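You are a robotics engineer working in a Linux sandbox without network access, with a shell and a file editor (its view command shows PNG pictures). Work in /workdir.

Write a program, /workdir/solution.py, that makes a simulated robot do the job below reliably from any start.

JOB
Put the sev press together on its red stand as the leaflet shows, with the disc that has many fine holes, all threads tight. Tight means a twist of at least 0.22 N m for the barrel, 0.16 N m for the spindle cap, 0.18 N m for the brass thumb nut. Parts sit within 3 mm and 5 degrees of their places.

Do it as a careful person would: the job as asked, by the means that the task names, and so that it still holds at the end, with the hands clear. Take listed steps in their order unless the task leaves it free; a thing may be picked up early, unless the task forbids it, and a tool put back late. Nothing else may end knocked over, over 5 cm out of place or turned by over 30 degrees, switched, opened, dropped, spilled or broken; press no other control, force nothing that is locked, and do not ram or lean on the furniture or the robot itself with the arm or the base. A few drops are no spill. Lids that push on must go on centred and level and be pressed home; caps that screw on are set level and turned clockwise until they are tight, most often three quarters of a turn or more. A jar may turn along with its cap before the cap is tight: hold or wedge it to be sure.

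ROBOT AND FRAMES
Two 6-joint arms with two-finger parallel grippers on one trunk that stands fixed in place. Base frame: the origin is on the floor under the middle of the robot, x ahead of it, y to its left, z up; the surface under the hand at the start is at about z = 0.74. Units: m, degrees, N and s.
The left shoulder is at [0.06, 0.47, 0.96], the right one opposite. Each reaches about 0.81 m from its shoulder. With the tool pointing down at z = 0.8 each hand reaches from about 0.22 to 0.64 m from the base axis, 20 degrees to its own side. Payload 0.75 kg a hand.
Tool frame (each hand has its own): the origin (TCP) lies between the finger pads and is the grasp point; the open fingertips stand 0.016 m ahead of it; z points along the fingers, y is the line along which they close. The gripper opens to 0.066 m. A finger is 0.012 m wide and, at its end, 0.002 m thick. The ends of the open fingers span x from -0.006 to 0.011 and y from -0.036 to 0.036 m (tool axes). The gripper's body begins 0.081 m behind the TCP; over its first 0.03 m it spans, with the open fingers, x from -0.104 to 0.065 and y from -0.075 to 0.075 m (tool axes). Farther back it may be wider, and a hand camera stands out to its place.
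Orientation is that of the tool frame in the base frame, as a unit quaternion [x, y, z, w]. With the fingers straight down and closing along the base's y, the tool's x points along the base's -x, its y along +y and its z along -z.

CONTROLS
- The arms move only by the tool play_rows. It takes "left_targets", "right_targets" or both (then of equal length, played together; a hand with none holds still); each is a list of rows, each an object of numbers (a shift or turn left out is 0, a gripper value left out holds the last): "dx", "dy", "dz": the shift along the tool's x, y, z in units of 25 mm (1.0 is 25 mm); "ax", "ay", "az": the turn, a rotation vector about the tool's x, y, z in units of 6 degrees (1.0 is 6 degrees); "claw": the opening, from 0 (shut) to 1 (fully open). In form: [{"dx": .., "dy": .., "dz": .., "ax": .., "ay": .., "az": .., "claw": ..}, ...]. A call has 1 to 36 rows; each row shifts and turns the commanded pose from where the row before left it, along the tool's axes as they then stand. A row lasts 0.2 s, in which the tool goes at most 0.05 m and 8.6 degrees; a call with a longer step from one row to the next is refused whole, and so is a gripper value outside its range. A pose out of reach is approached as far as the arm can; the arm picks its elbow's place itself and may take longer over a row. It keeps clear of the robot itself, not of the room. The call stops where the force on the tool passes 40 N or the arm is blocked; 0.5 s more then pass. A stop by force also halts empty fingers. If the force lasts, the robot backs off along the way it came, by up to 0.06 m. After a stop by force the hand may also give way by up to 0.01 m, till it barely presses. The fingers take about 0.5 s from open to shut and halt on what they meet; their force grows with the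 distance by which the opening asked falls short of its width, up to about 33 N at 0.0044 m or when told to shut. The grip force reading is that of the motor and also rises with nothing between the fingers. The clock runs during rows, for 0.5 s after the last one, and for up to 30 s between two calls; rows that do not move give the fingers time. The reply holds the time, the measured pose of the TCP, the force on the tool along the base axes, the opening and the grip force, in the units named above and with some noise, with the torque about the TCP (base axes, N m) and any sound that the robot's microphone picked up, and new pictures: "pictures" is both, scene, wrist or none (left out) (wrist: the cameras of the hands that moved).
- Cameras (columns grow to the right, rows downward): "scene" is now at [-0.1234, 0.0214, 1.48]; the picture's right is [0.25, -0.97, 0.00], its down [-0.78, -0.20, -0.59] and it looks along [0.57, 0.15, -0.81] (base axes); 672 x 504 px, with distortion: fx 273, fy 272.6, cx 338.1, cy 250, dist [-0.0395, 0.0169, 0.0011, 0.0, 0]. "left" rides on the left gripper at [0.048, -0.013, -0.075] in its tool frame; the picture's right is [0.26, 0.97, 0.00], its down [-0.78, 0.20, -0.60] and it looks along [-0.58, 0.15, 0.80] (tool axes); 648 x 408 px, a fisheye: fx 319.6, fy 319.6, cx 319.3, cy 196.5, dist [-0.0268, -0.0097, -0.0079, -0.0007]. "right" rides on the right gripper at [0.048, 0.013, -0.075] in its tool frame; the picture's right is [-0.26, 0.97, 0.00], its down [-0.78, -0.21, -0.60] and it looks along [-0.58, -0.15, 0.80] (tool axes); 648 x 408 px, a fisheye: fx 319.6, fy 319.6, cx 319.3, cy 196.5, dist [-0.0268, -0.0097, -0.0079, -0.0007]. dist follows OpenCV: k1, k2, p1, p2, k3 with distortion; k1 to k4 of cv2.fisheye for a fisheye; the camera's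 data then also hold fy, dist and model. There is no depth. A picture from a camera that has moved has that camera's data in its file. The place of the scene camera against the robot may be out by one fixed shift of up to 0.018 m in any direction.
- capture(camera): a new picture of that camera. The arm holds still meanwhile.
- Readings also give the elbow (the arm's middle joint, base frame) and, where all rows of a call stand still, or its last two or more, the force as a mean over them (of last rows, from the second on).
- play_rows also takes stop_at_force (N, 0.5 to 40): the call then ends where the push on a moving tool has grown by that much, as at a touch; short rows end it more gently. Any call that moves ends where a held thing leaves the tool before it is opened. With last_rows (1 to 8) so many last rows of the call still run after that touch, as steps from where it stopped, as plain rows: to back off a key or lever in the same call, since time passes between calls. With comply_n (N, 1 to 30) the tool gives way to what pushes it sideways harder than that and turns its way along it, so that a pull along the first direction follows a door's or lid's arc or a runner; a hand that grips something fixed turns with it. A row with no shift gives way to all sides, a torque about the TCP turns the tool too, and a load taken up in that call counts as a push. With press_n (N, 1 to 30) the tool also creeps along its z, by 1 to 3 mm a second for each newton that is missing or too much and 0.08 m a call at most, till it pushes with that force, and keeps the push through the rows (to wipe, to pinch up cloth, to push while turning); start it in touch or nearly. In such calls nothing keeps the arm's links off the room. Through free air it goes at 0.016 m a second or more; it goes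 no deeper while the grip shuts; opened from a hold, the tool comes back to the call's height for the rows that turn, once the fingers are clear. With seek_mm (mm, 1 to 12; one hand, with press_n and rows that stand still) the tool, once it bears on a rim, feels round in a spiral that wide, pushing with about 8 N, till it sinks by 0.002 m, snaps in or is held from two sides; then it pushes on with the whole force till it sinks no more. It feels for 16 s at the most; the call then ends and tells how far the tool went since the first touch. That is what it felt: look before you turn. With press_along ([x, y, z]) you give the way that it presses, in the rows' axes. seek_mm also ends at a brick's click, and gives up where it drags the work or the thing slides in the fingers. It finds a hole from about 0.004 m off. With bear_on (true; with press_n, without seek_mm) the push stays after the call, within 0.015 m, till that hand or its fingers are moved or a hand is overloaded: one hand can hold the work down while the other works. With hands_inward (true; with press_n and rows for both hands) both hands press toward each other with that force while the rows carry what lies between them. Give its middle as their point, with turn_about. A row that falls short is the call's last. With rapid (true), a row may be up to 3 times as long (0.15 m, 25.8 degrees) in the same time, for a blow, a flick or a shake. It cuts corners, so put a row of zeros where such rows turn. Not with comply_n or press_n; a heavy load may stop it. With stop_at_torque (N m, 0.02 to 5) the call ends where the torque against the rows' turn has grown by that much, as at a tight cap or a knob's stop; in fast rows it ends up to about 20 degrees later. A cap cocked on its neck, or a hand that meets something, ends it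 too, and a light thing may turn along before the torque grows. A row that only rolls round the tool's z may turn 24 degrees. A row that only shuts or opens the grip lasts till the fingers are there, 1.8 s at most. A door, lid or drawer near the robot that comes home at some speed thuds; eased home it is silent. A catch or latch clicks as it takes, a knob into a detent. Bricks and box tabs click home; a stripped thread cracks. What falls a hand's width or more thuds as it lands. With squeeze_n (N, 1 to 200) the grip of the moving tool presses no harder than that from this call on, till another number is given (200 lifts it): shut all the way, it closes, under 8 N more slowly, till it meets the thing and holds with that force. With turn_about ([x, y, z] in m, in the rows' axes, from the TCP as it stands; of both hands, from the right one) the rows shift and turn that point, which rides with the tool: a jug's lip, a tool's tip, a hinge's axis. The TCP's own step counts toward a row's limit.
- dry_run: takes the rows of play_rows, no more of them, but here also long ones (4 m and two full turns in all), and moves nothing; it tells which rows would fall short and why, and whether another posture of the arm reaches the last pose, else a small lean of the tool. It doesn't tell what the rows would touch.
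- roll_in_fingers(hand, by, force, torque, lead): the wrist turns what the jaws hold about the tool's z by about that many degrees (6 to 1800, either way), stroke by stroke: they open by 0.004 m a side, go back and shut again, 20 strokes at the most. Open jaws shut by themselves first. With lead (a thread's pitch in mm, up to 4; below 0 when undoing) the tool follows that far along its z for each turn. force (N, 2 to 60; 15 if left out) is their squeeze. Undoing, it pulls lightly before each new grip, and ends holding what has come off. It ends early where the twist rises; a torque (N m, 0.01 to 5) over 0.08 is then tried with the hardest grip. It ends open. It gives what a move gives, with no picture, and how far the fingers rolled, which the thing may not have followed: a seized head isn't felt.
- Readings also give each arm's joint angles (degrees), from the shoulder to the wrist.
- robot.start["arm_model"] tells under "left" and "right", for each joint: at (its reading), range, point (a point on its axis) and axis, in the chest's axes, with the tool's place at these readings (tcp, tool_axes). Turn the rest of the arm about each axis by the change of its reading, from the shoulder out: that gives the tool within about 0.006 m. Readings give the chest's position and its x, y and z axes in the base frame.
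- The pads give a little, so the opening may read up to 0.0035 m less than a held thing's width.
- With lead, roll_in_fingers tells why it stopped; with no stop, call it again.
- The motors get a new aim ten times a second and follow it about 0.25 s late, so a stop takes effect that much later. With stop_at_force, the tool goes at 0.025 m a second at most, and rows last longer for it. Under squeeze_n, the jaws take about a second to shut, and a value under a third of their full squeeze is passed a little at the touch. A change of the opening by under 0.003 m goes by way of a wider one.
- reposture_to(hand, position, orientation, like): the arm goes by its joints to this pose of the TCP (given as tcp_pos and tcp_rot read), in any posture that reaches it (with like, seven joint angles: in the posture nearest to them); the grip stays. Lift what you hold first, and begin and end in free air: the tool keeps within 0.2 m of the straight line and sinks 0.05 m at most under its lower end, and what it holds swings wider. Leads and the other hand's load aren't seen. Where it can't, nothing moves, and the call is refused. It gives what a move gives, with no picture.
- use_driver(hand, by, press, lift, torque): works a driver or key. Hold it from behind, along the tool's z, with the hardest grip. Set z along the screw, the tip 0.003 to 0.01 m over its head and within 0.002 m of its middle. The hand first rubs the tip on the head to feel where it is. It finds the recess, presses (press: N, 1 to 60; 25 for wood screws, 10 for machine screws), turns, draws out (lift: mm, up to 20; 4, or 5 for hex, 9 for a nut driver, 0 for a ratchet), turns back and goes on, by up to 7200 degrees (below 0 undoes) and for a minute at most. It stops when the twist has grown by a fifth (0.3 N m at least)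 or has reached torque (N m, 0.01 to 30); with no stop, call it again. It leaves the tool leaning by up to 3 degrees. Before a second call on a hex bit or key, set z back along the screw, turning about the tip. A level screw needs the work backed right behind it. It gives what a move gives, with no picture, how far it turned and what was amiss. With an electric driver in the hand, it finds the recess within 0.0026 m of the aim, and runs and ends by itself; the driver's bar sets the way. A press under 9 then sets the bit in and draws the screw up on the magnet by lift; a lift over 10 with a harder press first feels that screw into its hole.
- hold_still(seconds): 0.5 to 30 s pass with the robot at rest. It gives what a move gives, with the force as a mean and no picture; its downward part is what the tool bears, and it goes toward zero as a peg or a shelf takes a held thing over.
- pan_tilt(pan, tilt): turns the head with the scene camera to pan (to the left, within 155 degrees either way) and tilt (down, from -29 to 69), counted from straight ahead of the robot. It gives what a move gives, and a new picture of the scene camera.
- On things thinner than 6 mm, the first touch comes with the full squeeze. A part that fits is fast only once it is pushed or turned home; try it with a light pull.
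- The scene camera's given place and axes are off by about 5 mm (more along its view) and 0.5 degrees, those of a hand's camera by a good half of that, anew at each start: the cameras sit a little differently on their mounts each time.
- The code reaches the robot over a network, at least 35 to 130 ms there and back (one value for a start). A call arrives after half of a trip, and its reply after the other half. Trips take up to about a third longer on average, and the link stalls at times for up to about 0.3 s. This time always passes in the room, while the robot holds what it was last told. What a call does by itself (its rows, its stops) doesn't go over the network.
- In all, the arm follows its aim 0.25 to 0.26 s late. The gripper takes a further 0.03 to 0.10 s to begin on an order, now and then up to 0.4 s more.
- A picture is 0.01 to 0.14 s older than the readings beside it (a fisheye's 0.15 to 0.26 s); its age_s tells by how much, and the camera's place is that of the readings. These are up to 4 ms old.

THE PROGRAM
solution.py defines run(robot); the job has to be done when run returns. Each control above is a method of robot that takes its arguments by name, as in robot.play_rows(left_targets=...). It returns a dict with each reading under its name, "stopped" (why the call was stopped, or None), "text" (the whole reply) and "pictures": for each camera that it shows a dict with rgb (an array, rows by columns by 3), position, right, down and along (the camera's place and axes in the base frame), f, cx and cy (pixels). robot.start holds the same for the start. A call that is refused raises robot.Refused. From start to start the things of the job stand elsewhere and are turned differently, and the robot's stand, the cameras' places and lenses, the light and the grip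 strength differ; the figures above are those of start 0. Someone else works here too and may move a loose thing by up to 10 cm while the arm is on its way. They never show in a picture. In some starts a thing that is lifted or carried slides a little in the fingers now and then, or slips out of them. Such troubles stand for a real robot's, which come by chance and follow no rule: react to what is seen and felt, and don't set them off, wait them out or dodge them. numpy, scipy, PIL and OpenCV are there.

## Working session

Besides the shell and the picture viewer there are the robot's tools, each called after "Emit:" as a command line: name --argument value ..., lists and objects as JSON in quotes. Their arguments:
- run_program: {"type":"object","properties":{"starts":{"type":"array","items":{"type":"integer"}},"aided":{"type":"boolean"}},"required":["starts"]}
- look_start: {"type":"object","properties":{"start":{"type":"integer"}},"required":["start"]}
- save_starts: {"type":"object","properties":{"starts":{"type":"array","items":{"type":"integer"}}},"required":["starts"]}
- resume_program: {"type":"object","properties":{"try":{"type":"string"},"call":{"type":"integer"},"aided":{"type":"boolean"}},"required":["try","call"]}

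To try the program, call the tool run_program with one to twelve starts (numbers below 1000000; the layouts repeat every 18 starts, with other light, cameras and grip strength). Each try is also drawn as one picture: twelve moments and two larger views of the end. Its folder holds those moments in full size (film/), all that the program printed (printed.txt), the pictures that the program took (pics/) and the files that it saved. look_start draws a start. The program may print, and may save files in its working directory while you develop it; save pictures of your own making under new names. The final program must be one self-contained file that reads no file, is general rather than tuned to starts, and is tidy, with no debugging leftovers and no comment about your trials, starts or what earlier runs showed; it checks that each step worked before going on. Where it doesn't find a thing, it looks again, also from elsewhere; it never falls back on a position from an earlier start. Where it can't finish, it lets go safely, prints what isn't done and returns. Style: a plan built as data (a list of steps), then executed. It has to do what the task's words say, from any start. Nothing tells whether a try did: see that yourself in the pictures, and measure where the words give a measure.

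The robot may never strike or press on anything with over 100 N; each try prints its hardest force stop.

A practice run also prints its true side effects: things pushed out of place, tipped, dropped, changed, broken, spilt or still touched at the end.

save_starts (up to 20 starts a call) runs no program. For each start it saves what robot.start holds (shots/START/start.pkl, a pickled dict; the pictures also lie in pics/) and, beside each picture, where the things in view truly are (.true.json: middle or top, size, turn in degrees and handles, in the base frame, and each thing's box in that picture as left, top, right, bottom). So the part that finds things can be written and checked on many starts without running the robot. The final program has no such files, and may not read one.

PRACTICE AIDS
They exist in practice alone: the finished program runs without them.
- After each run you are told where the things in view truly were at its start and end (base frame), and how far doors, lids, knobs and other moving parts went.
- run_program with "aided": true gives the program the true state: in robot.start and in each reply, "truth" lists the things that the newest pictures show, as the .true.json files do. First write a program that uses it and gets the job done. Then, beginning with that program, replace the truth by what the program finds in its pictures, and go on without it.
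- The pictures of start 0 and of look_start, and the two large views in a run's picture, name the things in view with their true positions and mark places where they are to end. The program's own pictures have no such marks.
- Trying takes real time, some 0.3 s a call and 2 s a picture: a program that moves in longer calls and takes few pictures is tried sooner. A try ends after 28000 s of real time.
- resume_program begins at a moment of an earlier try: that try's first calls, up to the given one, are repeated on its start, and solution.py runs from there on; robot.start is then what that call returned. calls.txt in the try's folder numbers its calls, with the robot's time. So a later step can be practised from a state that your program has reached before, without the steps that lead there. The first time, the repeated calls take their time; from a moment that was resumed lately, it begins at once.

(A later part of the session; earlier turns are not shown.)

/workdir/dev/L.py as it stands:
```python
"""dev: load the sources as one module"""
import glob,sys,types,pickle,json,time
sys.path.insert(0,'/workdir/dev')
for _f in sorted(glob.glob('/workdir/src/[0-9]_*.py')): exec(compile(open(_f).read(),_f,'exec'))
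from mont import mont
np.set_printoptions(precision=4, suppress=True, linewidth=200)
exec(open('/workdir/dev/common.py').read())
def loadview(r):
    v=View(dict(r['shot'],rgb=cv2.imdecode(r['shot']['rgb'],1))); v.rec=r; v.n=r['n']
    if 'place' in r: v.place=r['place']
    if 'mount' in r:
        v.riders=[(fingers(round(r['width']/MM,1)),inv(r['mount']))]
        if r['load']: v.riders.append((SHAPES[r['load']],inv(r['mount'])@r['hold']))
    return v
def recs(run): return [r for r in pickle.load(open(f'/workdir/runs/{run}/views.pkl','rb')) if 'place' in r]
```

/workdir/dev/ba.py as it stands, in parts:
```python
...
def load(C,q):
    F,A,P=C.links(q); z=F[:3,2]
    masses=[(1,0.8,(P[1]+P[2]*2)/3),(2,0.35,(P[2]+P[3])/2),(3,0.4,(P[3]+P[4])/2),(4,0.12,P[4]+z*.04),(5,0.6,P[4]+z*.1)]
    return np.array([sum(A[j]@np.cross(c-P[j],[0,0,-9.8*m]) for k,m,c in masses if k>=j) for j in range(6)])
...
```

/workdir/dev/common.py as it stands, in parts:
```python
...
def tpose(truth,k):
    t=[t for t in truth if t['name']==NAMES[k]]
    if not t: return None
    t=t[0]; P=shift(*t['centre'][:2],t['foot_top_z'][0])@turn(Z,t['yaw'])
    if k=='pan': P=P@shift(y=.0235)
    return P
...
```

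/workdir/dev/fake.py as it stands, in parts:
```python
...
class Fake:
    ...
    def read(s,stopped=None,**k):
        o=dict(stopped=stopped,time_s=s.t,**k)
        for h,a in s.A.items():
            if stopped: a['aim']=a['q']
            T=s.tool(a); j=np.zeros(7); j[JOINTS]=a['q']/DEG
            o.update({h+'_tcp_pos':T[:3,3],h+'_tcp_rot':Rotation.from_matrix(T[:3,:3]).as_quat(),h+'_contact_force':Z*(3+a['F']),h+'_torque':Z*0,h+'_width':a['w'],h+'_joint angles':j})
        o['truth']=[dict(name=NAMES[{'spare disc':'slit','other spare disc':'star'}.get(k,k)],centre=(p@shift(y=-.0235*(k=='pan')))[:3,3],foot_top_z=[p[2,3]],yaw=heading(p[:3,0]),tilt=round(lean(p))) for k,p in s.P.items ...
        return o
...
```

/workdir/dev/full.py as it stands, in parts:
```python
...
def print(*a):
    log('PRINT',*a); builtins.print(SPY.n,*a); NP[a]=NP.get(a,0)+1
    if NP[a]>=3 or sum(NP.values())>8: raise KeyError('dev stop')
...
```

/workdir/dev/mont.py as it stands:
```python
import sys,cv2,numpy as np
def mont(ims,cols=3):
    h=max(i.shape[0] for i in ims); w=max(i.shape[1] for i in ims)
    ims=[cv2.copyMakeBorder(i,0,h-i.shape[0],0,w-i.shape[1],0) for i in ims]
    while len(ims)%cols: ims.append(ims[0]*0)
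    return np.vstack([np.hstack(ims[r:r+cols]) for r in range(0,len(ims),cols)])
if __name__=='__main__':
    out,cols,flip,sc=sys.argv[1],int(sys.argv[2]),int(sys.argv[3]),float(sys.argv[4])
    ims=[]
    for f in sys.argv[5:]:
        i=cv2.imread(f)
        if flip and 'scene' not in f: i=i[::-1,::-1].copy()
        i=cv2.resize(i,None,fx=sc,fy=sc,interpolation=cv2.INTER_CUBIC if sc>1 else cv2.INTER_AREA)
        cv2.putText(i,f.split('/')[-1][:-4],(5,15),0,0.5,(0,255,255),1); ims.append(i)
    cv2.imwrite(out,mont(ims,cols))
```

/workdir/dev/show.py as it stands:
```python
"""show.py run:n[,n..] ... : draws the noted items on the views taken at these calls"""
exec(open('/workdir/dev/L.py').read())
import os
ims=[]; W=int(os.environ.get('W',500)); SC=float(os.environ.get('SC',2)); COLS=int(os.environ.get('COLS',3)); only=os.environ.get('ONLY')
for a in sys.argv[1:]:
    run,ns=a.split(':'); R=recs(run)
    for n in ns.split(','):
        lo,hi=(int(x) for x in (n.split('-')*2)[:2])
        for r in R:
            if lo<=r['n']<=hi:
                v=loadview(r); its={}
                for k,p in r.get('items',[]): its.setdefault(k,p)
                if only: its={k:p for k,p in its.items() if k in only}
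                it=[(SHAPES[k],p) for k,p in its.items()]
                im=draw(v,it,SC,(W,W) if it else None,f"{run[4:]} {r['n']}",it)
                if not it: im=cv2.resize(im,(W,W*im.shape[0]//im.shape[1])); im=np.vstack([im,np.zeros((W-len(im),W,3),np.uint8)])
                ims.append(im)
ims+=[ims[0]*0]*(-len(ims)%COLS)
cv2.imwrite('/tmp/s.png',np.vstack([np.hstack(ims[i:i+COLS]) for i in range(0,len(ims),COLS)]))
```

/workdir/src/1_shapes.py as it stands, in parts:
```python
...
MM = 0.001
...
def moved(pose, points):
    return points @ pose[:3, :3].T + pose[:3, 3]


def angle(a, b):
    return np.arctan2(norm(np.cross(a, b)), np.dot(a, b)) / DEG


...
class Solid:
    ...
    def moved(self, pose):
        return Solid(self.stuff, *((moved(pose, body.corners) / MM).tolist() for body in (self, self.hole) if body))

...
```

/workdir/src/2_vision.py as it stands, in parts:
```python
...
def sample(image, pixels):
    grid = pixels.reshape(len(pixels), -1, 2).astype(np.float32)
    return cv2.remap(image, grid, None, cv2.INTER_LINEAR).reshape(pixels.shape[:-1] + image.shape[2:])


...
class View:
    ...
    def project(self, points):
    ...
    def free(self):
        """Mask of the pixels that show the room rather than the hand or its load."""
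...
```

```bash
cd /workdir && grep -A12 'PICK left disc' runs/fake4/log.txt | cut -c1-150 | tail -9; grep 'INSPECT\|HOOK' runs/fake[45]/log.txt | cut -c1-130
```

```text
185 310s inhand disc [0.0 -0.0 0.0 | 0.0 0.0 0.2] 0.97 (-136.7 255.1 48.0 y-3.0 l0.0) true (-137.0 255.4 48.0 y-84.0 t0) w 0.04859090909090908
187 317s inhand disc [-0.0 -0.0 0.0 | 0.0 0.0 -0.0] 0.56 (-0.0 0.0 109.0 y140.0 l0.0) true (-0.1 0.0 109.2 y59.0 t0) w 0.04859090909090908
187 317s press 1 0.84/194 [-0.1 0.2 0.0 | 0.0 0.0 -0.0] true (486.0 62.0 740.0 y-2.0 l0.0)
189 318s inhand disc [5.8 -2.6 -6.8 | -1.2 -2.7 0.3] 0.55 (3.9 -3.4 100.8 y139.5 l2.9) true (-0.3 0.2 93.2 y58.9 t0) w 0.04859090909090908
189 318s press 1 0.85/205 [0.0 -0.1 0.0 | -0.0 0.0 -0.0] true (486.0 62.0 740.0 y-2.0 l0.0)
191 320s advance left 18.0 [-0.1 0.0 18.0 | -0.1 -0.6 0.1] P 3.0 (-3.8 3.2 80.3 y59.5 t4)
199 336s press 2 0.91/509 [0.2 -0.1 0.0 | -0.0 -0.0 0.0] true (486.0 62.0 740.0 y-2.0 l0.0)
199 336s INSPECT disc True 0.73 (-0.1 0.0 70.1 y140.1 l0.0) true (-3.9 3.2 8.0 y59.5 t0)
199 336s MARK disc
runs/fake4/log.txt:132 229s INSPECT pan True 0.94 (-0.3 2.5 8.0 y-0.0 l0.0) true (-0.7 2.4 8.0 y0.4 t0)
runs/fake4/log.txt:168 288s INSPECT ring True 0.93 (0.1 -0.1 66.0 y0.1 l0.0) true (-0.0 0.0 66.0 y-120.0 t0)
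runs/fake4/log.txt:199 336s INSPECT disc True 0.73 (-0.1 0.0 70.1 y140.1 l0.0) true (-3.9 3.2 8.0 y59.5 t0)
runs/fake4/log.txt:289 492s INSPECT barrel True 0.94 (-0.0 0.2 71.8 y51.2 l0.0) true (0.0 0.4 72.2 y-127.5 t0)
runs/fake4/log.txt:356 579s INSPECT piston False 0.00 (-0.0 0.0 72.0 y20.0 l0.0) true (-0.0 0.0 72.0 y-131.7 t0)
runs/fake5/log.txt:106 196s INSPECT pan True 0.85 (0.5 2.2 8.1 y-0.4 l0.0) true (0.5 2.0 8.0 y-0.5 t0)
runs/fake5/log.txt:141 238s INSPECT ring True 0.92 (0.1 0.1 65.9 y119.8 l0.0) true (0.0 0.0 66.0 y0.1 t0)
runs/fake5/log.txt:170 278s INSPECT disc True 0.77 (-0.2 0.6 70.3 y60.0 l0.0) true (0.0 0.0 70.0 y-29.6 t0)
runs/fake5/log.txt:268 457s INSPECT barrel True 0.93 (0.7 -0.4 72.1 y61.3 l0.0) true (0.9 -0.3 72.3 y-74.2 t0)
runs/fake5/log.txt:308 505s INSPECT piston True 0.80 (0.2 0.0 71.8 y124.6 l0.0) true (0.0 0.0 72.0 y32.8 t0)
runs/fake5/log.txt:407 691s INSPECT cap True 0.85 (0.8 -0.1 148.1 y35.3 l0.0) true (0.7 -0.2 148.4 y98.9 t0)
runs/fake5/log.txt:475 787s INSPECT handle True 0.95 (0.3 0.2 214.6 y-144.6 l0.0) true (0.0 0.0 214.8 y35.4 t0)
runs/fake5/log.txt:546 935s INSPECT nut True 0.85 (-0.7 -0.7 225.5 y152.7 l0.0) true (-0.9 -0.9 225.8 y-56.7 t0)
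```

Emit:
run_program --starts '[23,32,33,24]' --aided true

```text
start 23: the program ran to its end; ended at 924 s after 453 calls; force stops 0; side effects: none; picture: runs/015_start23/film.png
truly, at the start (base frame, m): press stand middle [0.427, 0.194, 0.776], turned -90.0 degrees; catch pan middle [0.462, 0.565, 0.755], turned 164.0 degrees; six-sided ring middle [0.389, 0.05, 0.752], turned -90.0 degrees; fine-holed disc middle [0.317, 0.475, 0.759], turned -93.0 degrees; piston middle [0.394, -0.03, 0.76], turned -90.0 degrees; cross handle middle [0.363, -0.101, 0.751], turned -166.0 degrees; barrel middle [0.569, -0.069, 0.784], turned 15.0 degrees; spindle cap middle [0.432, -0.198, 0.784], turned -151.0 degrees; brass thumb nut middle [0.318, 0.192, 0.749], turned -48.0 degrees; slit disc middle [0.314, 0.398, 0.759], turned -93.0 degrees; green tray middle [0.389, 0.472, 0.749], turned -93.0 degrees; grey tray middle [0.389, -0.025, 0.748], turned -90.0 degrees; star disc middle [0.321, 0.553, 0.759], turned -93.0 degrees; leaflet middle [0.671, 0.194, 0.873], turned -91.0 degrees
truly, at the end (base frame, m): press stand middle [0.427, 0.193, 0.776], turned -91.0 degrees; catch pan middle [0.405, 0.193, 0.759], turned -91.0 degrees; six-sided ring middle [0.427, 0.193, 0.814], turned -151.0 degrees; piston middle [0.394, -0.03, 0.76], turned -90.0 degrees; cross handle middle [0.363, -0.101, 0.751], turned -166.0 degrees; barrel middle [0.427, 0.193, 0.856], turned 140.0 degrees; spindle cap middle [0.432, -0.198, 0.784], turned -151.0 degrees; brass thumb nut middle [0.318, 0.192, 0.749], turned -48.0 degrees; folded yellow t-shirt middle [0.433, -0.509, 0.77], turned -89.0 degrees; folded yellow t-shirt middle [0.437, -0.505, 0.75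], turned -91.0 degrees; slit disc middle [0.314, 0.398, 0.759], turned -93.0 degrees; leaflet middle [0.671, 0.194, 0.873], turned -91.0 degrees; grey tray middle [0.389, -0.025, 0.748], turned -90.0 degrees; green tray middle [0.389, 0.472, 0.749], turned -93.0 degrees; star disc middle [0.321, 0.553, 0.759], turned -93.0 degrees; blue basket middle [0.664, -0.538, 0.757], turned 0.0 degrees
86 Trouble: the fingers missed the pan; trying again.
326 The barrel doesn't sit right; trying again.
400 The barrel doesn't sit right; trying again.
453 The barrel doesn't sit right; trying again.
.part} doesn't sit right; trying again.")
    ~~~~~^^^^^^^^^^^^^^^^^^^^^^^^^^^^^^^^^^^^^^^^^^^^^^^^^^^^^
  File "solution.py", line 1824, in print
    if NP[a]>=3 or sum(NP.values())>8: raise KeyError('dev stop')
                                       ^^^^^^^^^^^^^^^^^^^^^^^^^^
KeyError: 'dev stop'

start 32: the program ran to its end; ended at 1103 s after 568 calls; force stops 0; side effects: none; picture: runs/015_start32/film.png
truly, at the start (base frame, m): press stand middle [0.473, 0.18, 0.776], turned -174.0 degrees; catch pan middle [0.478, 0.453, 0.755], turned 8.0 degrees; six-sided ring middle [0.439, 0.0, 0.752], turned -90.0 degrees; fine-holed disc middle [0.367, 0.405, 0.759], turned -82.0 degrees; piston middle [0.293, -0.151, 0.756], turned 71.0 degrees; cross handle middle [0.364, -0.03, 0.76], turned -90.0 degrees; barrel middle [0.518, -0.026, 0.788], turned 80.0 degrees; spindle cap middle [0.463, -0.116, 0.788], turned -90.0 degrees; brass thumb nut middle [0.348, 0.133, 0.749], turned 2.0 degrees; slit disc middle [0.378, 0.328, 0.759], turned -82.0 degrees; grey tray middle [0.439, -0.075, 0.748], turned -90.0 degrees; green tray middle [0.438, 0.415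, 0.749], turned -82.0 degrees; star disc middle [0.355, 0.482, 0.759], turned -82.0 degrees; leaflet middle [0.722, 0.12, 0.873], turned -98.0 degrees
truly, at the end (base frame, m): press stand middle [0.473, 0.181, 0.776], turned -177.0 degrees; catch pan middle [0.473, 0.202, 0.759], turned -177.0 degrees; six-sided ring middle [0.473, 0.181, 0.814], turned -117.0 degrees; cross handle middle [0.364, -0.03, 0.76], turned -90.0 degrees; barrel middle [0.473, 0.181, 0.856], turned -93.0 degrees; spindle cap middle [0.463, -0.116, 0.788], turned -90.0 degrees; brass thumb nut middle [0.348, 0.133, 0.749], turned 2.0 degrees; leaflet middle [0.738, 0.113, 0.873], turned -100.0 degrees; green tray middle [0.438, 0.415, 0.749], turned -82.0 degrees; folded yellow t-shirt middle [0.483, -0.559, 0.77], turned -89.0 degrees; folded yellow t-shirt middle [0.487, -0.555, 0.75], turned -91.0 degrees; slit disc middle [0.378, 0.328, 0.759], turned -82.0 degrees; star disc middle [0.355, 0.482, 0.759], turned -82.0 degrees
107 The pan doesn't sit right; trying again.
138 The pan doesn't sit right; trying again.
408 The piston doesn't sit right; trying again.
418 Trouble: a part lies where no hand can move it from; trying again.
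428 Trouble: a part lies where no hand can move it from; trying again.
444 Trouble: the piston is no longer where it was; trying again.
471 Trouble: the fingers missed the piston; trying again.
499 Trouble: the fingers missed the piston; trying again.
568 Trouble: the piston is no longer where it was; trying again.
arry_out
    print(f"Trouble: {trouble}; trying again.")
    ~~~~~^^^^^^^^^^^^^^^^^^^^^^^^^^^^^^^^^^^^^^
  File "solution.py", line 1824, in print
    if NP[a]>=3 or sum(NP.values())>8: raise KeyError('dev stop')
                                       ^^^^^^^^^^^^^^^^^^^^^^^^^^
KeyError: 'dev stop'

start 33: the program ran to its end; ended at 1121 s after 534 calls; force stops 0; side effects: press handle is still touched; picture: runs/015_start33/film.png
truly, at the start (base frame, m): press stand middle [0.363, 0.216, 0.776], turned 39.0 degrees; catch pan middle [0.43, 0.428, 0.755], turned 17.0 degrees; six-sided ring middle [0.368, 0.051, 0.752], turned -91.0 degrees; fine-holed disc middle [0.322, 0.46, 0.759], turned -87.0 degrees; piston middle [0.541, -0.079, 0.756], turned 34.0 degrees; cross handle middle [0.293, 0.022, 0.76], turned -91.0 degrees; barrel middle [0.292, -0.208, 0.784], turned -162.0 degrees; spindle cap middle [0.378, -0.098, 0.788], turned 103.0 degrees; brass thumb nut middle [0.431, -0.205, 0.749], turned -80.0 degrees; grey tray middle [0.368, -0.024, 0.748], turned -91.0 degrees; slit disc middle [0.326, 0.382, 0.759], turned -87.0 degrees
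truly, at the end (base frame, m): press stand middle [0.363, 0.217, 0.776], turned 33.0 degrees; catch pan middle [0.376, 0.197, 0.759], turned 34.0 degrees; six-sided ring middle [0.362, 0.217, 0.814], turned -88.0 degrees; cross handle middle [0.295, 0.028, 0.762], turned -84.0 degrees; barrel middle [0.362, 0.217, 0.856], turned -7.0 degrees; spindle cap middle [0.377, -0.097, 0.788], turned 103.0 degrees; brass thumb nut middle [0.431, -0.205, 0.749], turned -80.0 degrees; grey tray middle [0.367, -0.023, 0.748], turned -91.0 degrees; folded yellow t-shirt middle [0.433, -0.509, 0.77], turned -89.0 degrees; folded yellow t-shirt middle [0.437, -0.505, 0.75], turned -91.0 degrees; slit disc middle [0.326, 0.382, 0.759], turned -87.0 degrees; green tray middle [0.394, 0.463, 0.749], turned -87.0 degrees; leaflet middle [0.652, 0.256, 0.873], turned -87.0 degrees; blue basket middle [0.664, -0.538, 0.757], turned 0.0 degrees
73 Trouble: the pan is no longer where it was; trying again.
99 Trouble: the fingers missed the pan; trying again.
269 Trouble: the left arm was stopped on its way: stopped in row 9 (left hand): the held thing left the tool; the commanded pose is now the measured one; trying again.
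441 The piston doesn't sit right; trying again.
459 Trouble: a part lies where no hand can move it from; trying again.
469 Trouble: a part lies where no hand can move it from; trying again.
489 Trouble: the fingers met something before they were round the piston; trying again.
510 Trouble: the piston is no longer where it was; trying again.
534 Trouble: the fingers missed the piston; trying again.
arry_out
    print(f"Trouble: {trouble}; trying again.")
    ~~~~~^^^^^^^^^^^^^^^^^^^^^^^^^^^^^^^^^^^^^^
  File "solution.py", line 1824, in print
    if NP[a]>=3 or sum(NP.values())>8: raise KeyError('dev stop')
                                       ^^^^^^^^^^^^^^^^^^^^^^^^^^
KeyError: 'dev stop'

start 24: the program ran to its end; ended at 357 s after 176 calls; force stops 0; side effects: none; picture: runs/015_start24/film.png
truly, at the start (base frame, m): press stand middle [0.484, 0.169, 0.776], turned -117.0 degrees; catch pan middle [0.5, 0.426, 0.755], turned 118.0 degrees; six-sided ring middle [0.308, 0.083, 0.748], turned -107.0 degrees; fine-holed disc middle [0.367, 0.415, 0.759], turned -90.0 degrees; piston middle [0.371, -0.125, 0.76], turned -82.0 degrees; cross handle middle [0.306, 0.21, 0.747], turned 86.0 degrees; barrel middle [0.415, -0.017, 0.788], turned -39.0 degrees; spindle cap middle [0.578, -0.244, 0.784], turned 126.0 degrees; brass thumb nut middle [0.467, -0.165, 0.753], turned -32.0 degrees; grey tray middle [0.439, -0.075, 0.748], turned -90.0 degrees; slit disc middle [0.367, 0.337, 0.759], turned -90.0 degrees; green tray middle [0.439, 0.415, 0.749], turned -90.0 degrees; leaflet middle [0.722, 0.19, 0.873], turned -93.0 degrees
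truly, at the end (base frame, m): press stand middle [0.484, 0.169, 0.776], turned -117.0 degrees; catch pan middle [0.467, 0.179, 0.759], turned -116.0 degrees; six-sided ring middle [0.308, 0.083, 0.748], turned -107.0 degrees; fine-holed disc middle [0.367, 0.415, 0.759], turned -90.0 degrees; piston middle [0.371, -0.125, 0.76], turned -82.0 degrees; cross handle middle [0.306, 0.21, 0.747], turned 86.0 degrees; barrel middle [0.415, -0.017, 0.788], turned -39.0 degrees; spindle cap middle [0.578, -0.244, 0.784], turned 126.0 degrees; brass thumb nut middle [0.467, -0.165, 0.753], turned -32.0 degrees; slit disc middle [0.367, 0.337, 0.759], turned -90.0 degrees; green tray middle [0.439, 0.415, 0.749], turned -90.0 degrees; folded yellow t-shirt middle [0.483, -0.559, 0.77], turned -89.0 degrees; folded yellow t-shirt middle [0.487, -0.555, 0.75], turned -91.0 degrees; star disc middle [0.367, 0.493, 0.759], turned -90.0 degrees; grey tray middle [0.439, -0.075, 0.748], turned -90.0 degrees; leaflet middle [0.722, 0.19, 0.873], turned -93.0 degrees
107 The pan doesn't sit right; trying again.
141 The pan doesn't sit right; trying again.
176 The pan doesn't sit right; trying again.
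.part} doesn't sit right; trying again.")
    ~~~~~^^^^^^^^^^^^^^^^^^^^^^^^^^^^^^^^^^^^^^^^^^^^^^^^^^^^^
  File "solution.py", line 1824, in print
    if NP[a]>=3 or sum(NP.values())>8: raise KeyError('dev stop')
                                       ^^^^^^^^^^^^^^^^^^^^^^^^^^
KeyError: 'dev stop'
```

```bash
cd /workdir && export OPENBLAS_NUM_THREADS=1; grep -h 'INSPECT' runs/015_start{23,24,32,33}/log.txt | cut -c1-130; for s in 23 33; do awk '$1>61 && $1<102' runs/015_start$s/log.txt | cut -c1-130; done; awk '$1>90 && $1<142' runs/015_start24/log.txt | cut -c1-140;  W=480 SC=1.3 COLS=4 ONLY=pan python3 dev/show.py 015_start23:69-75 015_start24:104-107 015_start32:104-107
```

```text
141 324s INSPECT pan True 0.78 (0.2 1.2 7.5 y0.2 l0.0) true (1.0 1.5 8.0 y0.0 t0)
186 389s INSPECT ring True 0.75 (0.5 0.8 66.0 y120.2 l0.0) true (1.0 1.0 66.0 y0.0 t0)
218 445s INSPECT disc True 0.52 (0.2 0.4 70.6 y60.0 l0.0) true (0.0 1.0 70.0 y-33.0 t0)
326 667s INSPECT barrel False 0.74 (-2.9 0.9 71.0 y21.6 l2.2) true (0.0 0.0 72.0 y-69.0 t0)
400 828s INSPECT barrel False 0.73 (0.7 -3.7 75.9 y149.4 l6.8) true (-1.0 1.0 72.0 y161.0 t8)
453 924s INSPECT barrel False 0.76 (-2.9 1.2 71.3 y136.9 l2.3) true (0.0 0.0 72.0 y-129.0 t0)
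107 260s INSPECT pan False 0.70 (-1.6 4.3 7.6 y0.3 l0.0) true (-0.8 5.2 8.0 y0.0 t0)
141 307s INSPECT pan False 0.58 (0.5 4.1 7.8 y0.3 l0.0) true (1.9 4.3 8.0 y0.0 t0)
176 357s INSPECT pan False 0.76 (-2.1 3.9 7.4 y0.6 l0.0) true (-1.6 3.8 8.0 y1.0 t0)
107 245s INSPECT pan False 0.72 (-0.7 3.1 6.9 y-0.0 l0.0) true (-0.2 2.4 8.0 y0.0 t0)
138 291s INSPECT pan False 0.80 (-0.8 2.8 7.2 y-0.2 l0.0) true (0.2 2.4 8.0 y-1.0 t0)
168 336s INSPECT pan True 0.77 (-1.0 2.1 7.5 y0.0 l0.0) true (-1.2 2.5 8.0 y0.0 t0)
207 388s INSPECT ring True 0.68 (0.2 0.6 66.2 y-179.8 l0.0) true (0.1 1.0 66.0 y60.0 t0)
241 440s INSPECT disc True 0.77 (-1.1 0.5 70.2 y164.8 l0.0) true (-1.0 0.1 70.0 y80.0 t0)
362 674s INSPECT barrel True 0.61 (0.0 0.1 70.7 y128.3 l0.0) true (0.0 0.0 72.0 y83.0 t0)
408 755s INSPECT piston False 0.24 (0.0 0.0 72.0 y-139.9 l0.0) true (0.0 0.0 72.0 y-71.0 t0)
151 365s INSPECT pan True 0.83 (-0.3 0.9 7.6 y1.3 l0.0) true (-0.1 0.1 8.0 y1.0 t0)
187 421s INSPECT ring True 0.74 (-0.1 -0.2 66.3 y0.2 l0.0) true (-0.6 -0.8 66.0 y-120.0 t0)
220 473s INSPECT disc True 0.68 (-0.4 0.4 70.6 y-80.1 l0.0) true (0.0 0.0 70.0 y-163.0 t0)
363 764s INSPECT barrel True 0.61 (0.5 -0.1 71.0 y40.4 l0.0) true (-0.5 -0.8 72.0 y-40.0 t0)
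441 882s INSPECT piston False 0.19 (-0.0 0.0 72.0 y-20.0 l0.0) true (-1.4 -0.3 72.0 y51.0 t0)
65 189s press 2 0.77/429 [0.2 0.1 0.0 | -0.0 0.0 0.1] true (427.0 194.0 740.0 y-90.0 l0.0)
69 204s seek pan 2 1 0.67/69 (-345.7 27.8 5.6 y163.7 l0.0) true (-348.4 28.5 4.0 y-106.0 t0)
69 204s PICK left pan tilt (0, 1) eff 0.01 open 32 (452.8 540.3 745.5 y73.9 l0.0)
71 211s confirm pan 0.50 [0.9 2.2 -0.2 | -0.0 0.0 11.4]
73 213s confirm pan 0.57 [0.2 -0.0 -0.1 | 0.0 0.0 9.7]
81 221s advance left 1.2 [0.6 0.5 1.2 | 0.1 0.6 0.0] P 5.0 
86 226s PRINT Trouble: the fingers missed the pan; trying again.
93 241s press 2 0.76/465 [0.1 0.2 0.0 | 0.0 -0.0 0.0] true (427.0 194.0 740.0 y-90.0 l0.0)
97 256s seek pan 2 1 0.81/114 (-347.8 29.0 5.7 y-105.6 l0.0) true (-348.4 28.5 4.0 y-106.0 t0)
97 256s PICK left pan tilt (0, 0) eff 0.19 open 32 (454.0 542.6 745.6 y164.6 l0.0)
99 265s confirm pan 0.74 [1.0 0.1 -0.1 | -0.0 -0.0 -0.3]
101 267s confirm pan 0.65 [-0.2 -0.3 -2.2 | 0.0 -0.0 -0.1]
65 186s press 2 0.85/447 [0.0 0.3 0.0 | 0.0 -0.0 0.0] true (363.0 216.0 740.0 y39.0 l0.0)
69 202s seek pan 2 1 0.67/76 (194.4 145.1 4.1 y-33.0 l0.0) true (194.3 144.4 4.0 y-22.0 t0)
69 202s PICK left pan tilt (-10, 1) eff 0.15 open 32 (426.3 453.8 743.8 y5.9 l0.0)
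71 211s confirm pan 0.73 [0.9 0.0 -0.3 | 0.0 0.0 10.4]
73 213s PRINT Trouble: the pan is no longer where it was; trying again.
80 225s press 2 0.86/433 [-0.1 -0.1 0.0 | 0.0 -0.0 -0.0] true (363.0 216.0 740.0 y39.0 l0.0)
84 242s seek pan 2 1 0.22/-46 (199.8 106.9 1.6 y-152.9 l0.0) true (214.3 203.7 4.0 y-30.0 t0)
84 242s seek pan 2 9 0.74/54 (214.1 203.7 1.2 y148.2 l0.0) true (214.3 203.7 4.0 y-30.0 t0)
88 259s seek pan 2 1 0.64/61 (214.5 202.6 4.2 y-117.7 l0.0) true (214.3 203.7 4.0 y-30.0 t0)
88 259s PICK left pan tilt (10, 0) eff 0.99 open 32 (405.7 511.1 743.9 y-78.7 l0.0)
90 265s confirm pan 0.71 [-0.2 0.4 0.1 | -0.0 -0.0 -0.0]
92 267s confirm pan 0.63 [0.0 -0.1 -0.3 | -0.0 -0.0 -0.0]
97 271s advance left 0.7 [-0.2 0.6 0.8 | 0.2 0.5 0.3] P 6.0 
99 274s PRINT Trouble: the fingers missed the pan; trying again.
92 238s inhand pan [-0.0 -0.0 -0.0 | 0.0 0.0 0.0] 0.65 (-1.3 -28.7 18.4 y0.1 l0.3) true (-1.0 -27.5 17.0 y0.0 t0) w 0.0169
92 238s press 1 0.80/115 [0.1 -0.1 0.0 | 0.0 -0.0 -0.0] true (484.0 169.0 740.0 y-117.0 l0.0)
94 240s inhand pan [0.2 -0.1 0.5 | -0.0 0.6 -0.0] 0.74 (1.4 -4.3 19.2 y0.1 l0.8) true (2.0 -2.4 18.0 y0.0 t0) w 0.0169
94 240s press 1 0.72/167 [0.4 0.7 0.0 | -0.0 0.0 -0.1] true (484.0 169.0 740.0 y-117.0 l0.0)
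100 245s advance left 1.3 [1.5 -0.7 1.3 | 0.0 -0.2 -0.1] P 6.0 (-0.3 4.3 7.0 y0.0 t1)
107 260s press 2 0.86/490 [-0.6 -0.2 0.0 | -0.0 -0.0 0.1] true (484.0 169.0 740.0 y-117.0 l0.0)
107 260s INSPECT pan False 0.70 (-1.6 4.3 7.6 y0.3 l0.0) true (-0.8 5.2 8.0 y0.0 t0)
107 260s PRINT The pan doesn't sit right; trying again.
113 273s press 2 0.86/420 [-0.1 0.5 0.0 | -0.0 -0.0 0.0] true (484.0 169.0 740.0 y-117.0 l0.0)
113 273s PICK left pan tilt (-10, 0) eff 0.05 open 32 (489.8 171.3 747.5 y-116.2 l0.0)
115 276s confirm pan 0.69 [0.2 1.1 0.1 | -0.0 0.0 0.5]
117 278s confirm pan 0.48 [-1.5 -3.0 0.5 | -0.0 -0.0 -1.9]
123 284s advance left 1.3 [0.1 -0.3 1.4 | -0.3 -0.6 0.0] P 5.5 
126 286s inhand pan [0.1 0.1 0.1 | 0.0 0.0 -0.8] 0.50 (0.4 2.2 10.4 y-0.5 l0.5) true (0.2 3.4 10.0 y0.0 t0) w 0.0172
134 293s advance left 0.0 [0.5 -1.0 0.0 | -0.0 -0.4 0.0] P 4.2 (-0.3 3.4 7.0 y1.0 t1)
141 307s press 2 0.86/445 [0.1 -0.5 0.0 | -0.0 0.0 -0.0] true (484.0 169.0 740.0 y-117.0 l0.0)
141 307s INSPECT pan False 0.58 (0.5 4.1 7.8 y0.3 l0.0) true (1.9 4.3 8.0 y0.0 t0)
141 307s PRINT The pan doesn't sit right; trying again.
```

View /tmp/s.png

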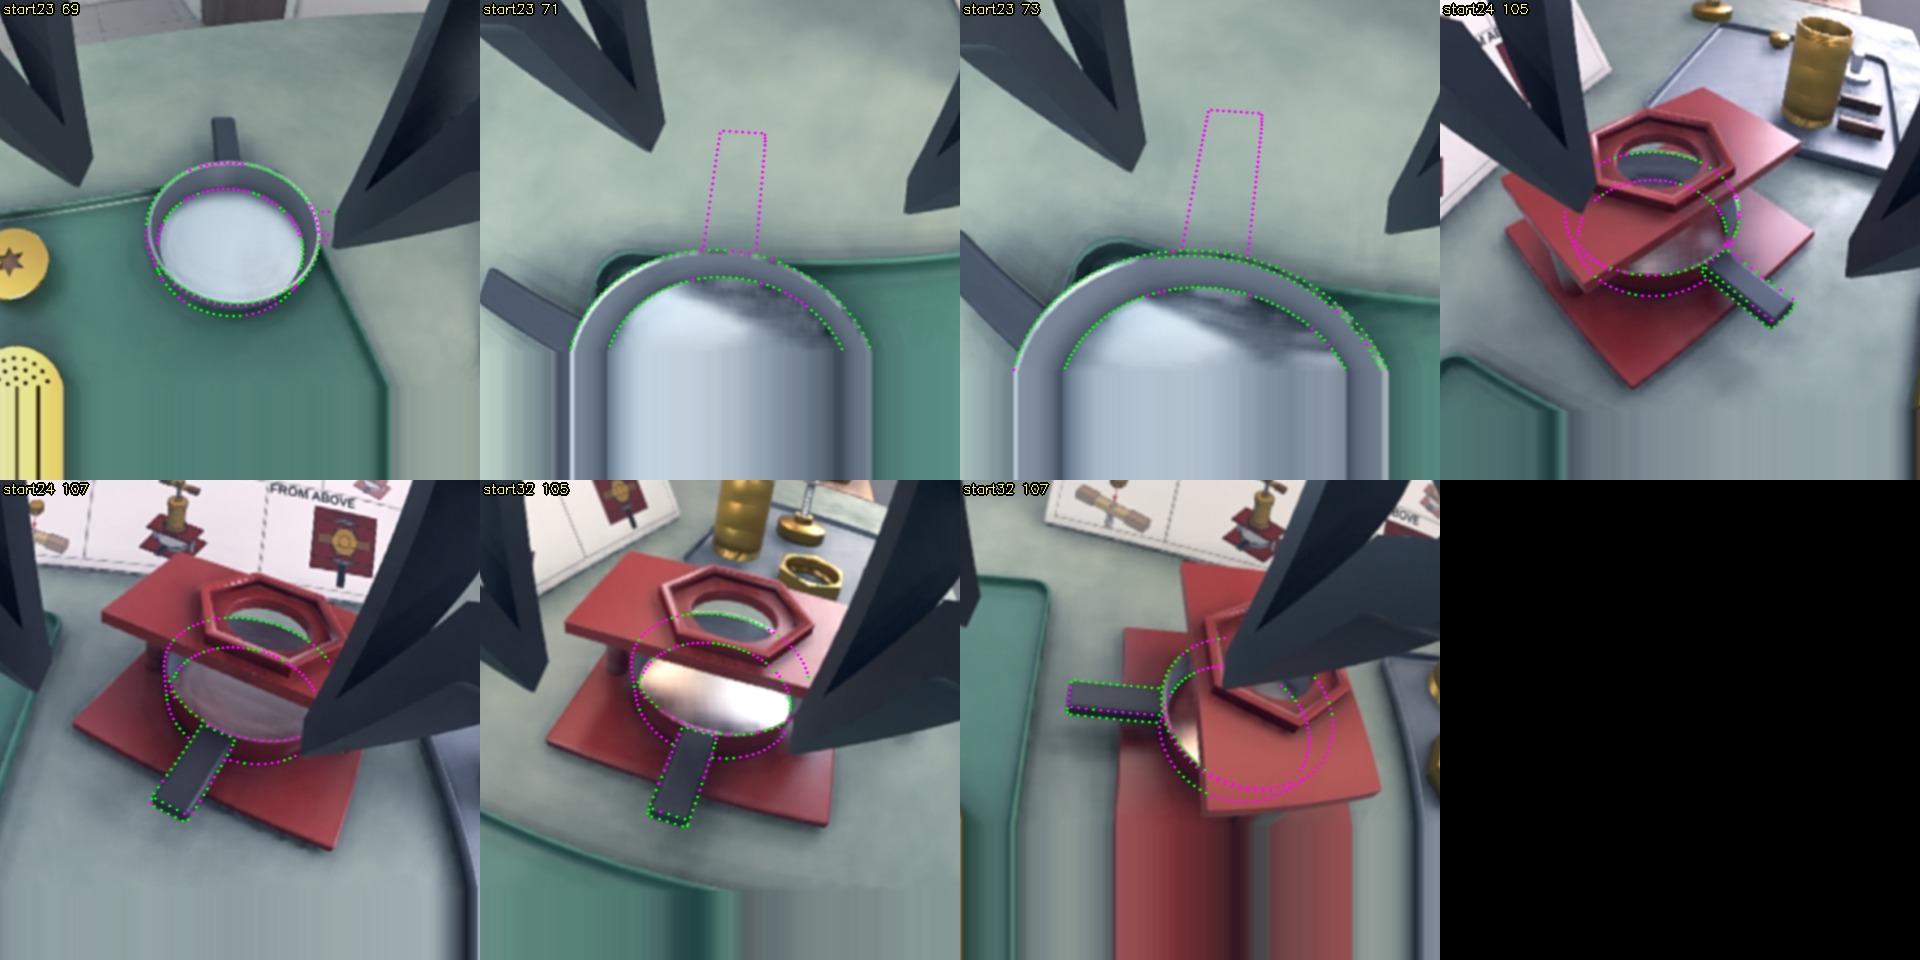

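```bash
cd /workdir && export OPENBLAS_NUM_THREADS=1 && ls runs/002_start1/pics | head -30 | tr '\n' ' '; ls /tmp/*.png *.png 2>/dev/null | tr '\n' ' '; python3 - <<'E'
import json,glob
for f in glob.glob('shots/5/pics/*scene.true.json'):
    t=json.load(open(f)); print([(x['name'],x['size']) for x in (t if isinstance(t,list) else t['things'])])
import cv2,numpy as np
fs=sorted(glob.glob('runs/002_start1/pics/*.png'))[:24]
ims=[cv2.putText(cv2.resize(cv2.imread(f),(260,170)),f[-13:-4],(2,14),0,.5,(0,0,255),1) for f in fs]; ims+=[ims[0]*0]*(-len(ims)%6)
cv2.imwrite('/tmp/s.png',np.vstack([np.hstack(ims[i:i+6]) for i in range(0,len(ims),6)]))
E
```

```text
000_left.json 000_left.png 000_right.json 000_right.png 000_scene.json 000_scene.png /tmp/lay.png /tmp/s.png [('press stand', [0.15, 0.132, 0.072]), ('catch pan', [0.101, 0.148, 0.022]), ('six-sided ring', [0.067, 0.058, 0.016]), ('fine-holed disc', [0.049, 0.049, 0.002]), ('piston', [0.043, 0.043, 0.032]), ('cross handle', [0.124, 0.02, 0.014]), ('barrel', [0.05, 0.05, 0.088]), ('spindle cap', [0.058, 0.058, 0.087]), ('brass thumb nut', [0.026, 0.026, 0.018]), ('grey tray', [0.25, 0.23, 0.016]), ('slit disc', [0.049, 0.049, 0.002]), ('green tray', [0.25, 0.23, 0.018]), ('leaflet', [0.42, 0.193, 0.265]), ('star disc', [0.049, 0.049, 0.002])]
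```

View /tmp/s.png

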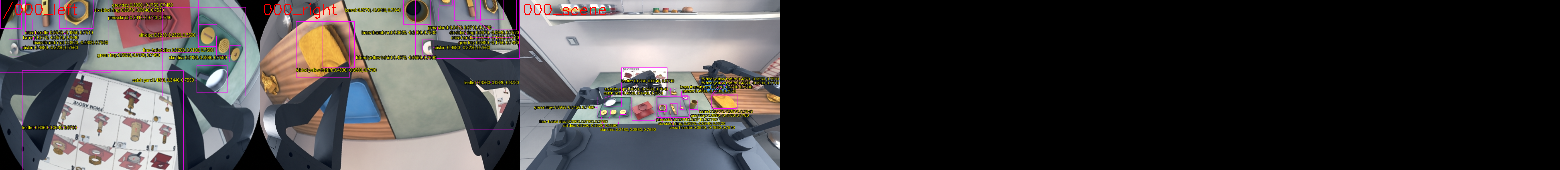

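```bash
cd /workdir && export OPENBLAS_NUM_THREADS=1 && cat > dev/leaf.py <<'E'
exec(open('/workdir/dev/L.py').read())
def panel(x0,s0,w,h,res,N=10):
    u,s=np.meshgrid(np.arange(x0,x0+w,res),np.arange(s0+h,s0,-res)); G=np.dstack([u,-96+s*136/297.9,s*265/297.9])*MM
    C=[]
    for r in ALL:
        L=tpose(r['truth'],'leaflet')
        if L is None or 'mount' not in r: continue
        c=moved(L,G.mean((0,1))); d=r['place'][:3,3]-c; n=L[:3,:3]@np.array([0,-.89,.456])
        if angle(-d,r['place'][:3,2])<45: C.append((d@n/norm(d)**3,r,L))
    C.sort(key=lambda c:-c[0]); ims=[]
    for q,r,L in C[:150]:
        v=loadview(r); px=v.project(moved(L,G))
        if sample(v.free(),px).mean()>.995:
            ims.append(cv2.remap(cv2.imdecode(r['shot']['rgb'],1)[...,::-1].astype(np.float32),px.astype(np.float32),None,cv2.INTER_LANCZOS4))
            if len(ims)==N: break
    print(len(ims),q); ref=ims[0]; acc=[]
    for im in ims:
        try:
            cc,W=cv2.findTransformECC(ref[...,1].copy(),im[...,1].copy(),np.eye(3,dtype=np.float32),cv2.MOTION_HOMOGRAPHY,(3,80,1e-5),None,9)
            if cc>.95: acc.append(cv2.warpPerspective(im,W,im.shape[1::-1],flags=cv2.WARP_INVERSE_MAP|1,borderMode=1)/np.percentile(im,85))
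        except Exception: pass
    a=np.mean(acc,0); a=a+1.0*(a-cv2.GaussianBlur(a,(0,0),.8/res)); print(len(acc))
    return (np.clip(a,0,1)**.6*255).astype(np.uint8)
ALL=[r for run in ('013_start34','015_start23','015_start32','015_start33') for r in recs(run) if r['n']<400]
a=panel(110,0,100,100,.125); b=panel(-105,185,100,100,.125)
cv2.imwrite('/tmp/above.png',a); cv2.imwrite('/tmp/s.png',np.hstack([a,b]))
E
python3 dev/leaf.py
```

```text
10 8.93628434888194
1
10 3.3178865897979577
8
```

View /tmp/s.png

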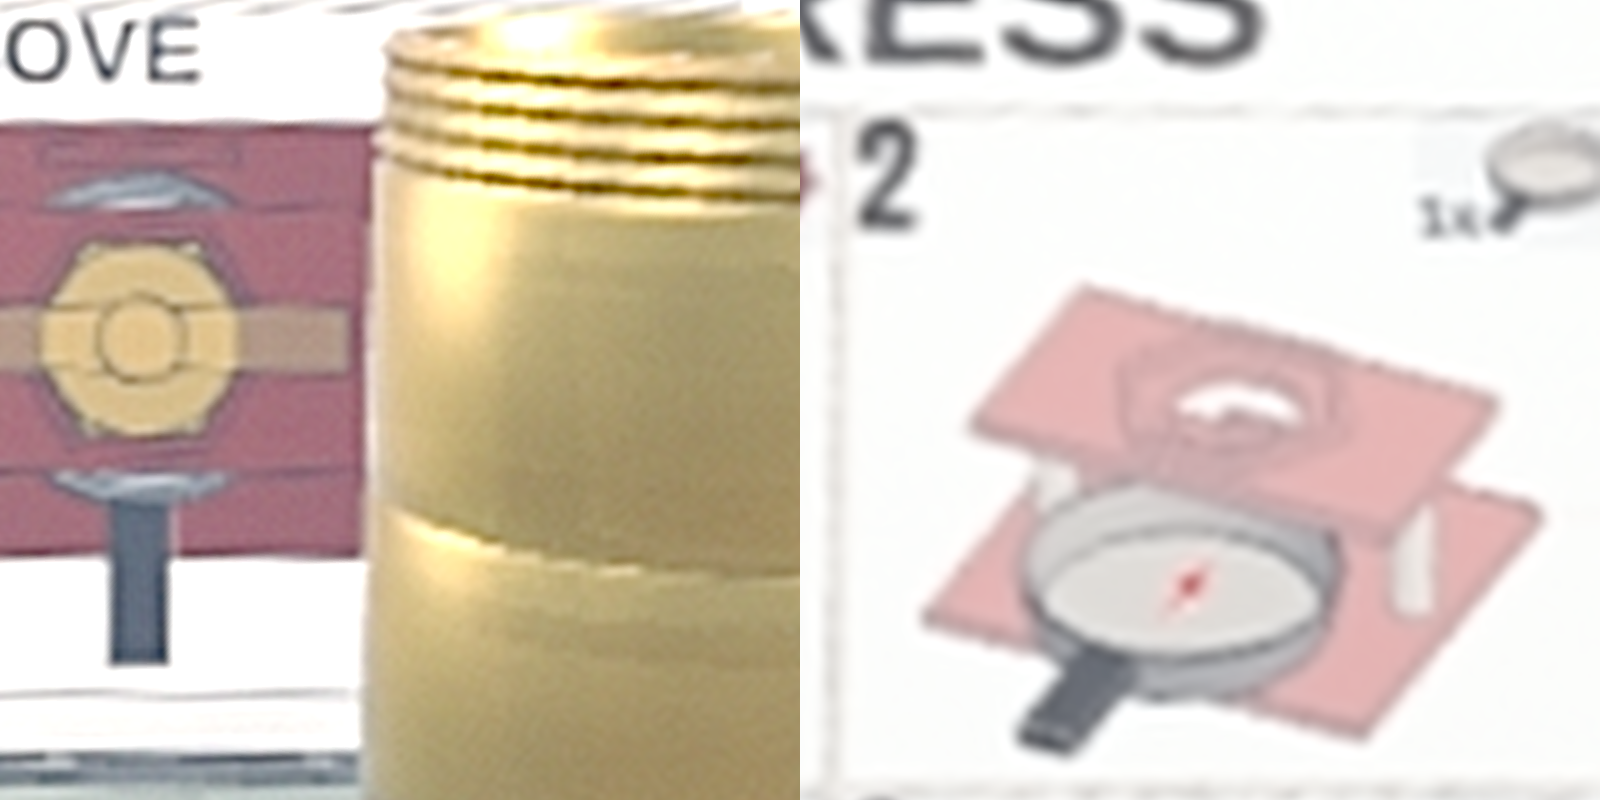

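```bash
cd /workdir && export OPENBLAS_NUM_THREADS=1; cat > dev/moves.py <<'E'
"""when did things that should stay put move?"""
import pickle,sys,numpy as np
for run in sys.argv[1:]:
    last={}
    for n,k,a,o in pickle.load(open(f'/workdir/runs/{run}/calls.pkl','rb')):
        for t in o.get('truth') or []:
            if any(w in t['name'] for w in ('leaflet','tray','stand','slit','star')):
                p=np.r_[t['centre'][:2],t['yaw']/1000]; q,m=last.get(t['name'],(p,0))
                if np.abs(p-q).max()>.0025: print(run,t['name'],m,n,((p-q)*1000).round(),[h[0] for h in a],o['left_tcp_pos'],o['right_tcp_pos'])
                last[t['name']]=p,n
E
python3 dev/moves.py 015_start{23,32,33}; grep -h twist runs/015_start33/log.txt | cut -c1-140; W=360 SC=3 COLS=5 ONLY=piston python3 dev/show.py 015_start32:394-408 015_start33:438-441
```

```text
015_start32 press stand 354 355 [ 0.  1. -3.] ['l', 's'] [0.4732, 0.1775, 0.8899] [0.3301, -0.5625, 0.995]
015_start32 leaflet 463 464 [ 5. -2. -1.] ['l'] [0.6538, 0.1529, 0.8153] [0.3347, -0.5637, 1.0028]
015_start32 leaflet 464 465 [ 4. -2.  0.] ['l'] [0.655, 0.1518, 0.8097] [0.3347, -0.5637, 1.0028]
015_start32 leaflet 465 466 [ 4. -1. -1.] ['l'] [0.6562, 0.1519, 0.8049] [0.3346, -0.5637, 1.0028]
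015_start33 press stand 354 355 [ 1. -1. -5.] ['l', 's'] [0.3658, 0.2205, 0.8925] [0.321, -0.5633, 0.9967]
310 644s twist 60 False (0.1 1.5 79.6 y73.9 l0.3) P -4.6 Tz 0.1 true (1.3 1.6 78.0 y-65.0 t1) (362.0 217.0 740.0 y39.0 l0.0)
311 647s twist 60 False (-1.3 2.6 78.6 y14.2 l0.3) P 1.0 Tz 0.03 true (0.0 0.0 78.0 y-125.0 t1) (362.0 217.0 740.0 y39.0 l0.0)
312 650s twist 60 False (0.8 3.6 78.5 y-45.8 l0.5) P 2.2 Tz 0.01 true (0.0 0.0 78.0 y175.0 t1) (362.0 217.0 740.0 y39.0 l0.0)
313 653s twist 60 False (3.2 1.3 77.9 y-105.8 l0.4) P 14.8 Tz 0.07 true (0.1 -1.4 77.0 y115.0 t0) (362.0 217.0 740.0 y39.0 l0.0)
314 654s twist 22 False (3.0 0.2 77.9 y-128.2 l0.6) P 13.5 Tz 0.11 true (-0.6 -0.8 77.0 y93.0 t0) (362.0 217.0 740.0 y39.0 l0.0)
321 670s twist 60 False (0.2 0.6 78.1 y56.3 l0.3) P -7.3 Tz 0.04 true (0.0 0.0 77.0 y33.0 t0) (362.0 217.0 740.0 y39.0 l0.0)
322 673s twist 59 False (-0.2 1.2 77.7 y-3.0 l0.2) P -5.3 Tz 0.06 true (0.0 0.0 76.0 y-27.0 t0) (362.0 217.0 740.0 y39.0 l0.0)
323 676s twist 60 False (0.5 1.7 77.4 y-63.0 l0.1) P -6.2 Tz 0.05 true (0.0 0.0 76.0 y-87.0 t0) (362.0 217.0 740.0 y39.0 l0.0)
324 679s twist 60 False (0.4 0.7 76.8 y-122.6 l0.1) P 6.1 Tz 0.14 true (0.0 0.0 76.0 y-147.0 t0) (362.0 217.0 740.0 y39.0 l0.0)
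325 681s twist 24 False (1.2 0.0 77.0 y-146.4 l0.3) P 6.8 Tz 0.11 true (-0.6 -0.8 76.0 y-171.0 t1) (362.0 217.0 740.0 y39.0 l0.0)
331 695s twist 60 False (0.1 -0.1 77.1 y56.3 l0.4) P -5.8 Tz 0.09 true (0.0 0.0 75.0 y130.0 t0) (362.0 217.0 740.0 y39.0 l0.0)
332 698s twist 60 False (-0.1 0.8 76.8 y-3.4 l0.3) P -5.0 Tz 0.04 true (-0.6 -0.8 75.0 y70.0 t1) (362.0 217.0 740.0 y39.0 l0.0)
333 701s twist 60 False (0.4 0.7 76.4 y-63.4 l0.2) P -5.1 Tz 0.05 true (-0.6 -0.8 75.0 y10.0 t1) (362.0 217.0 740.0 y39.0 l0.0)
334 704s twist 59 False (1.7 0.6 76.1 y-122.8 l0.2) P 10.0 Tz 0.17 true (0.0 0.0 74.0 y-50.0 t0) (362.0 217.0 740.0 y39.0 l0.0)
335 705s twist 23 False (1.9 -0.1 75.8 y-146.1 l0.3) P 4.7 Tz 0.09 true (0.0 0.0 74.0 y-73.0 t0) (362.0 217.0 740.0 y39.0 l0.0)
342 720s twist 60 False (0.0 0.2 76.0 y56.3 l0.2) P -6.6 Tz 0.13 true (0.0 0.0 74.0 y-133.0 t0) (362.0 217.0 740.0 y39.0 l0.0)
343 723s twist 60 False (-0.0 0.9 75.7 y-3.3 l0.2) P -5.8 Tz 0.03 true (-0.6 -0.8 74.0 y168.0 t0) (362.0 217.0 740.0 y39.0 l0.0)
344 726s twist 60 False (0.9 1.4 75.2 y-63.0 l0.1) P -5.6 Tz 0.06 true (0.0 0.0 73.0 y108.0 t0) (362.0 217.0 740.0 y39.0 l0.0)
345 729s twist 60 False (1.1 0.4 75.0 y-122.7 l0.1) P 8.5 Tz 0.13 true (0.0 0.0 73.0 y48.0 t0) (362.0 217.0 740.0 y39.0 l0.0)
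346 730s twist 24 False (1.2 0.2 74.8 y-146.3 l0.3) P 7.3 Tz 0.16 true (0.0 0.0 73.0 y25.0 t0) (362.0 217.0 740.0 y39.0 l0.0)
354 746s twist 59 False (-0.1 0.7 75.1 y57.2 l0.1) P -8.3 Tz 0.27 true (0.0 0.0 72.0 y-34.0 t0) (362.0 217.0 740.0 y39.0 l0.0)
355 748s twist 15 True (0.1 -1.1 75.0 y41.8 l0.5) P 1.3 Tz -0.1 true (0.0 0.0 72.0 y-42.0 t0) (363.0 216.0 740.0 y34.0 l0.0)
356 749s twist 2 True (-0.5 -1.1 75.0 y39.9 l0.5) P 0.7 Tz -0.13 true (-0.5 -0.8 72.0 y-40.0 t0) (363.0 217.0 740.0 y33.0 l0.0)
534 1121s CPU {'travel': 3, 'calibrate': 12, 'put_down': 0, 'review': 14, 'seek': 71, 'survey': 41, 'close_views': 4, 'find_press': 26, 'way
```

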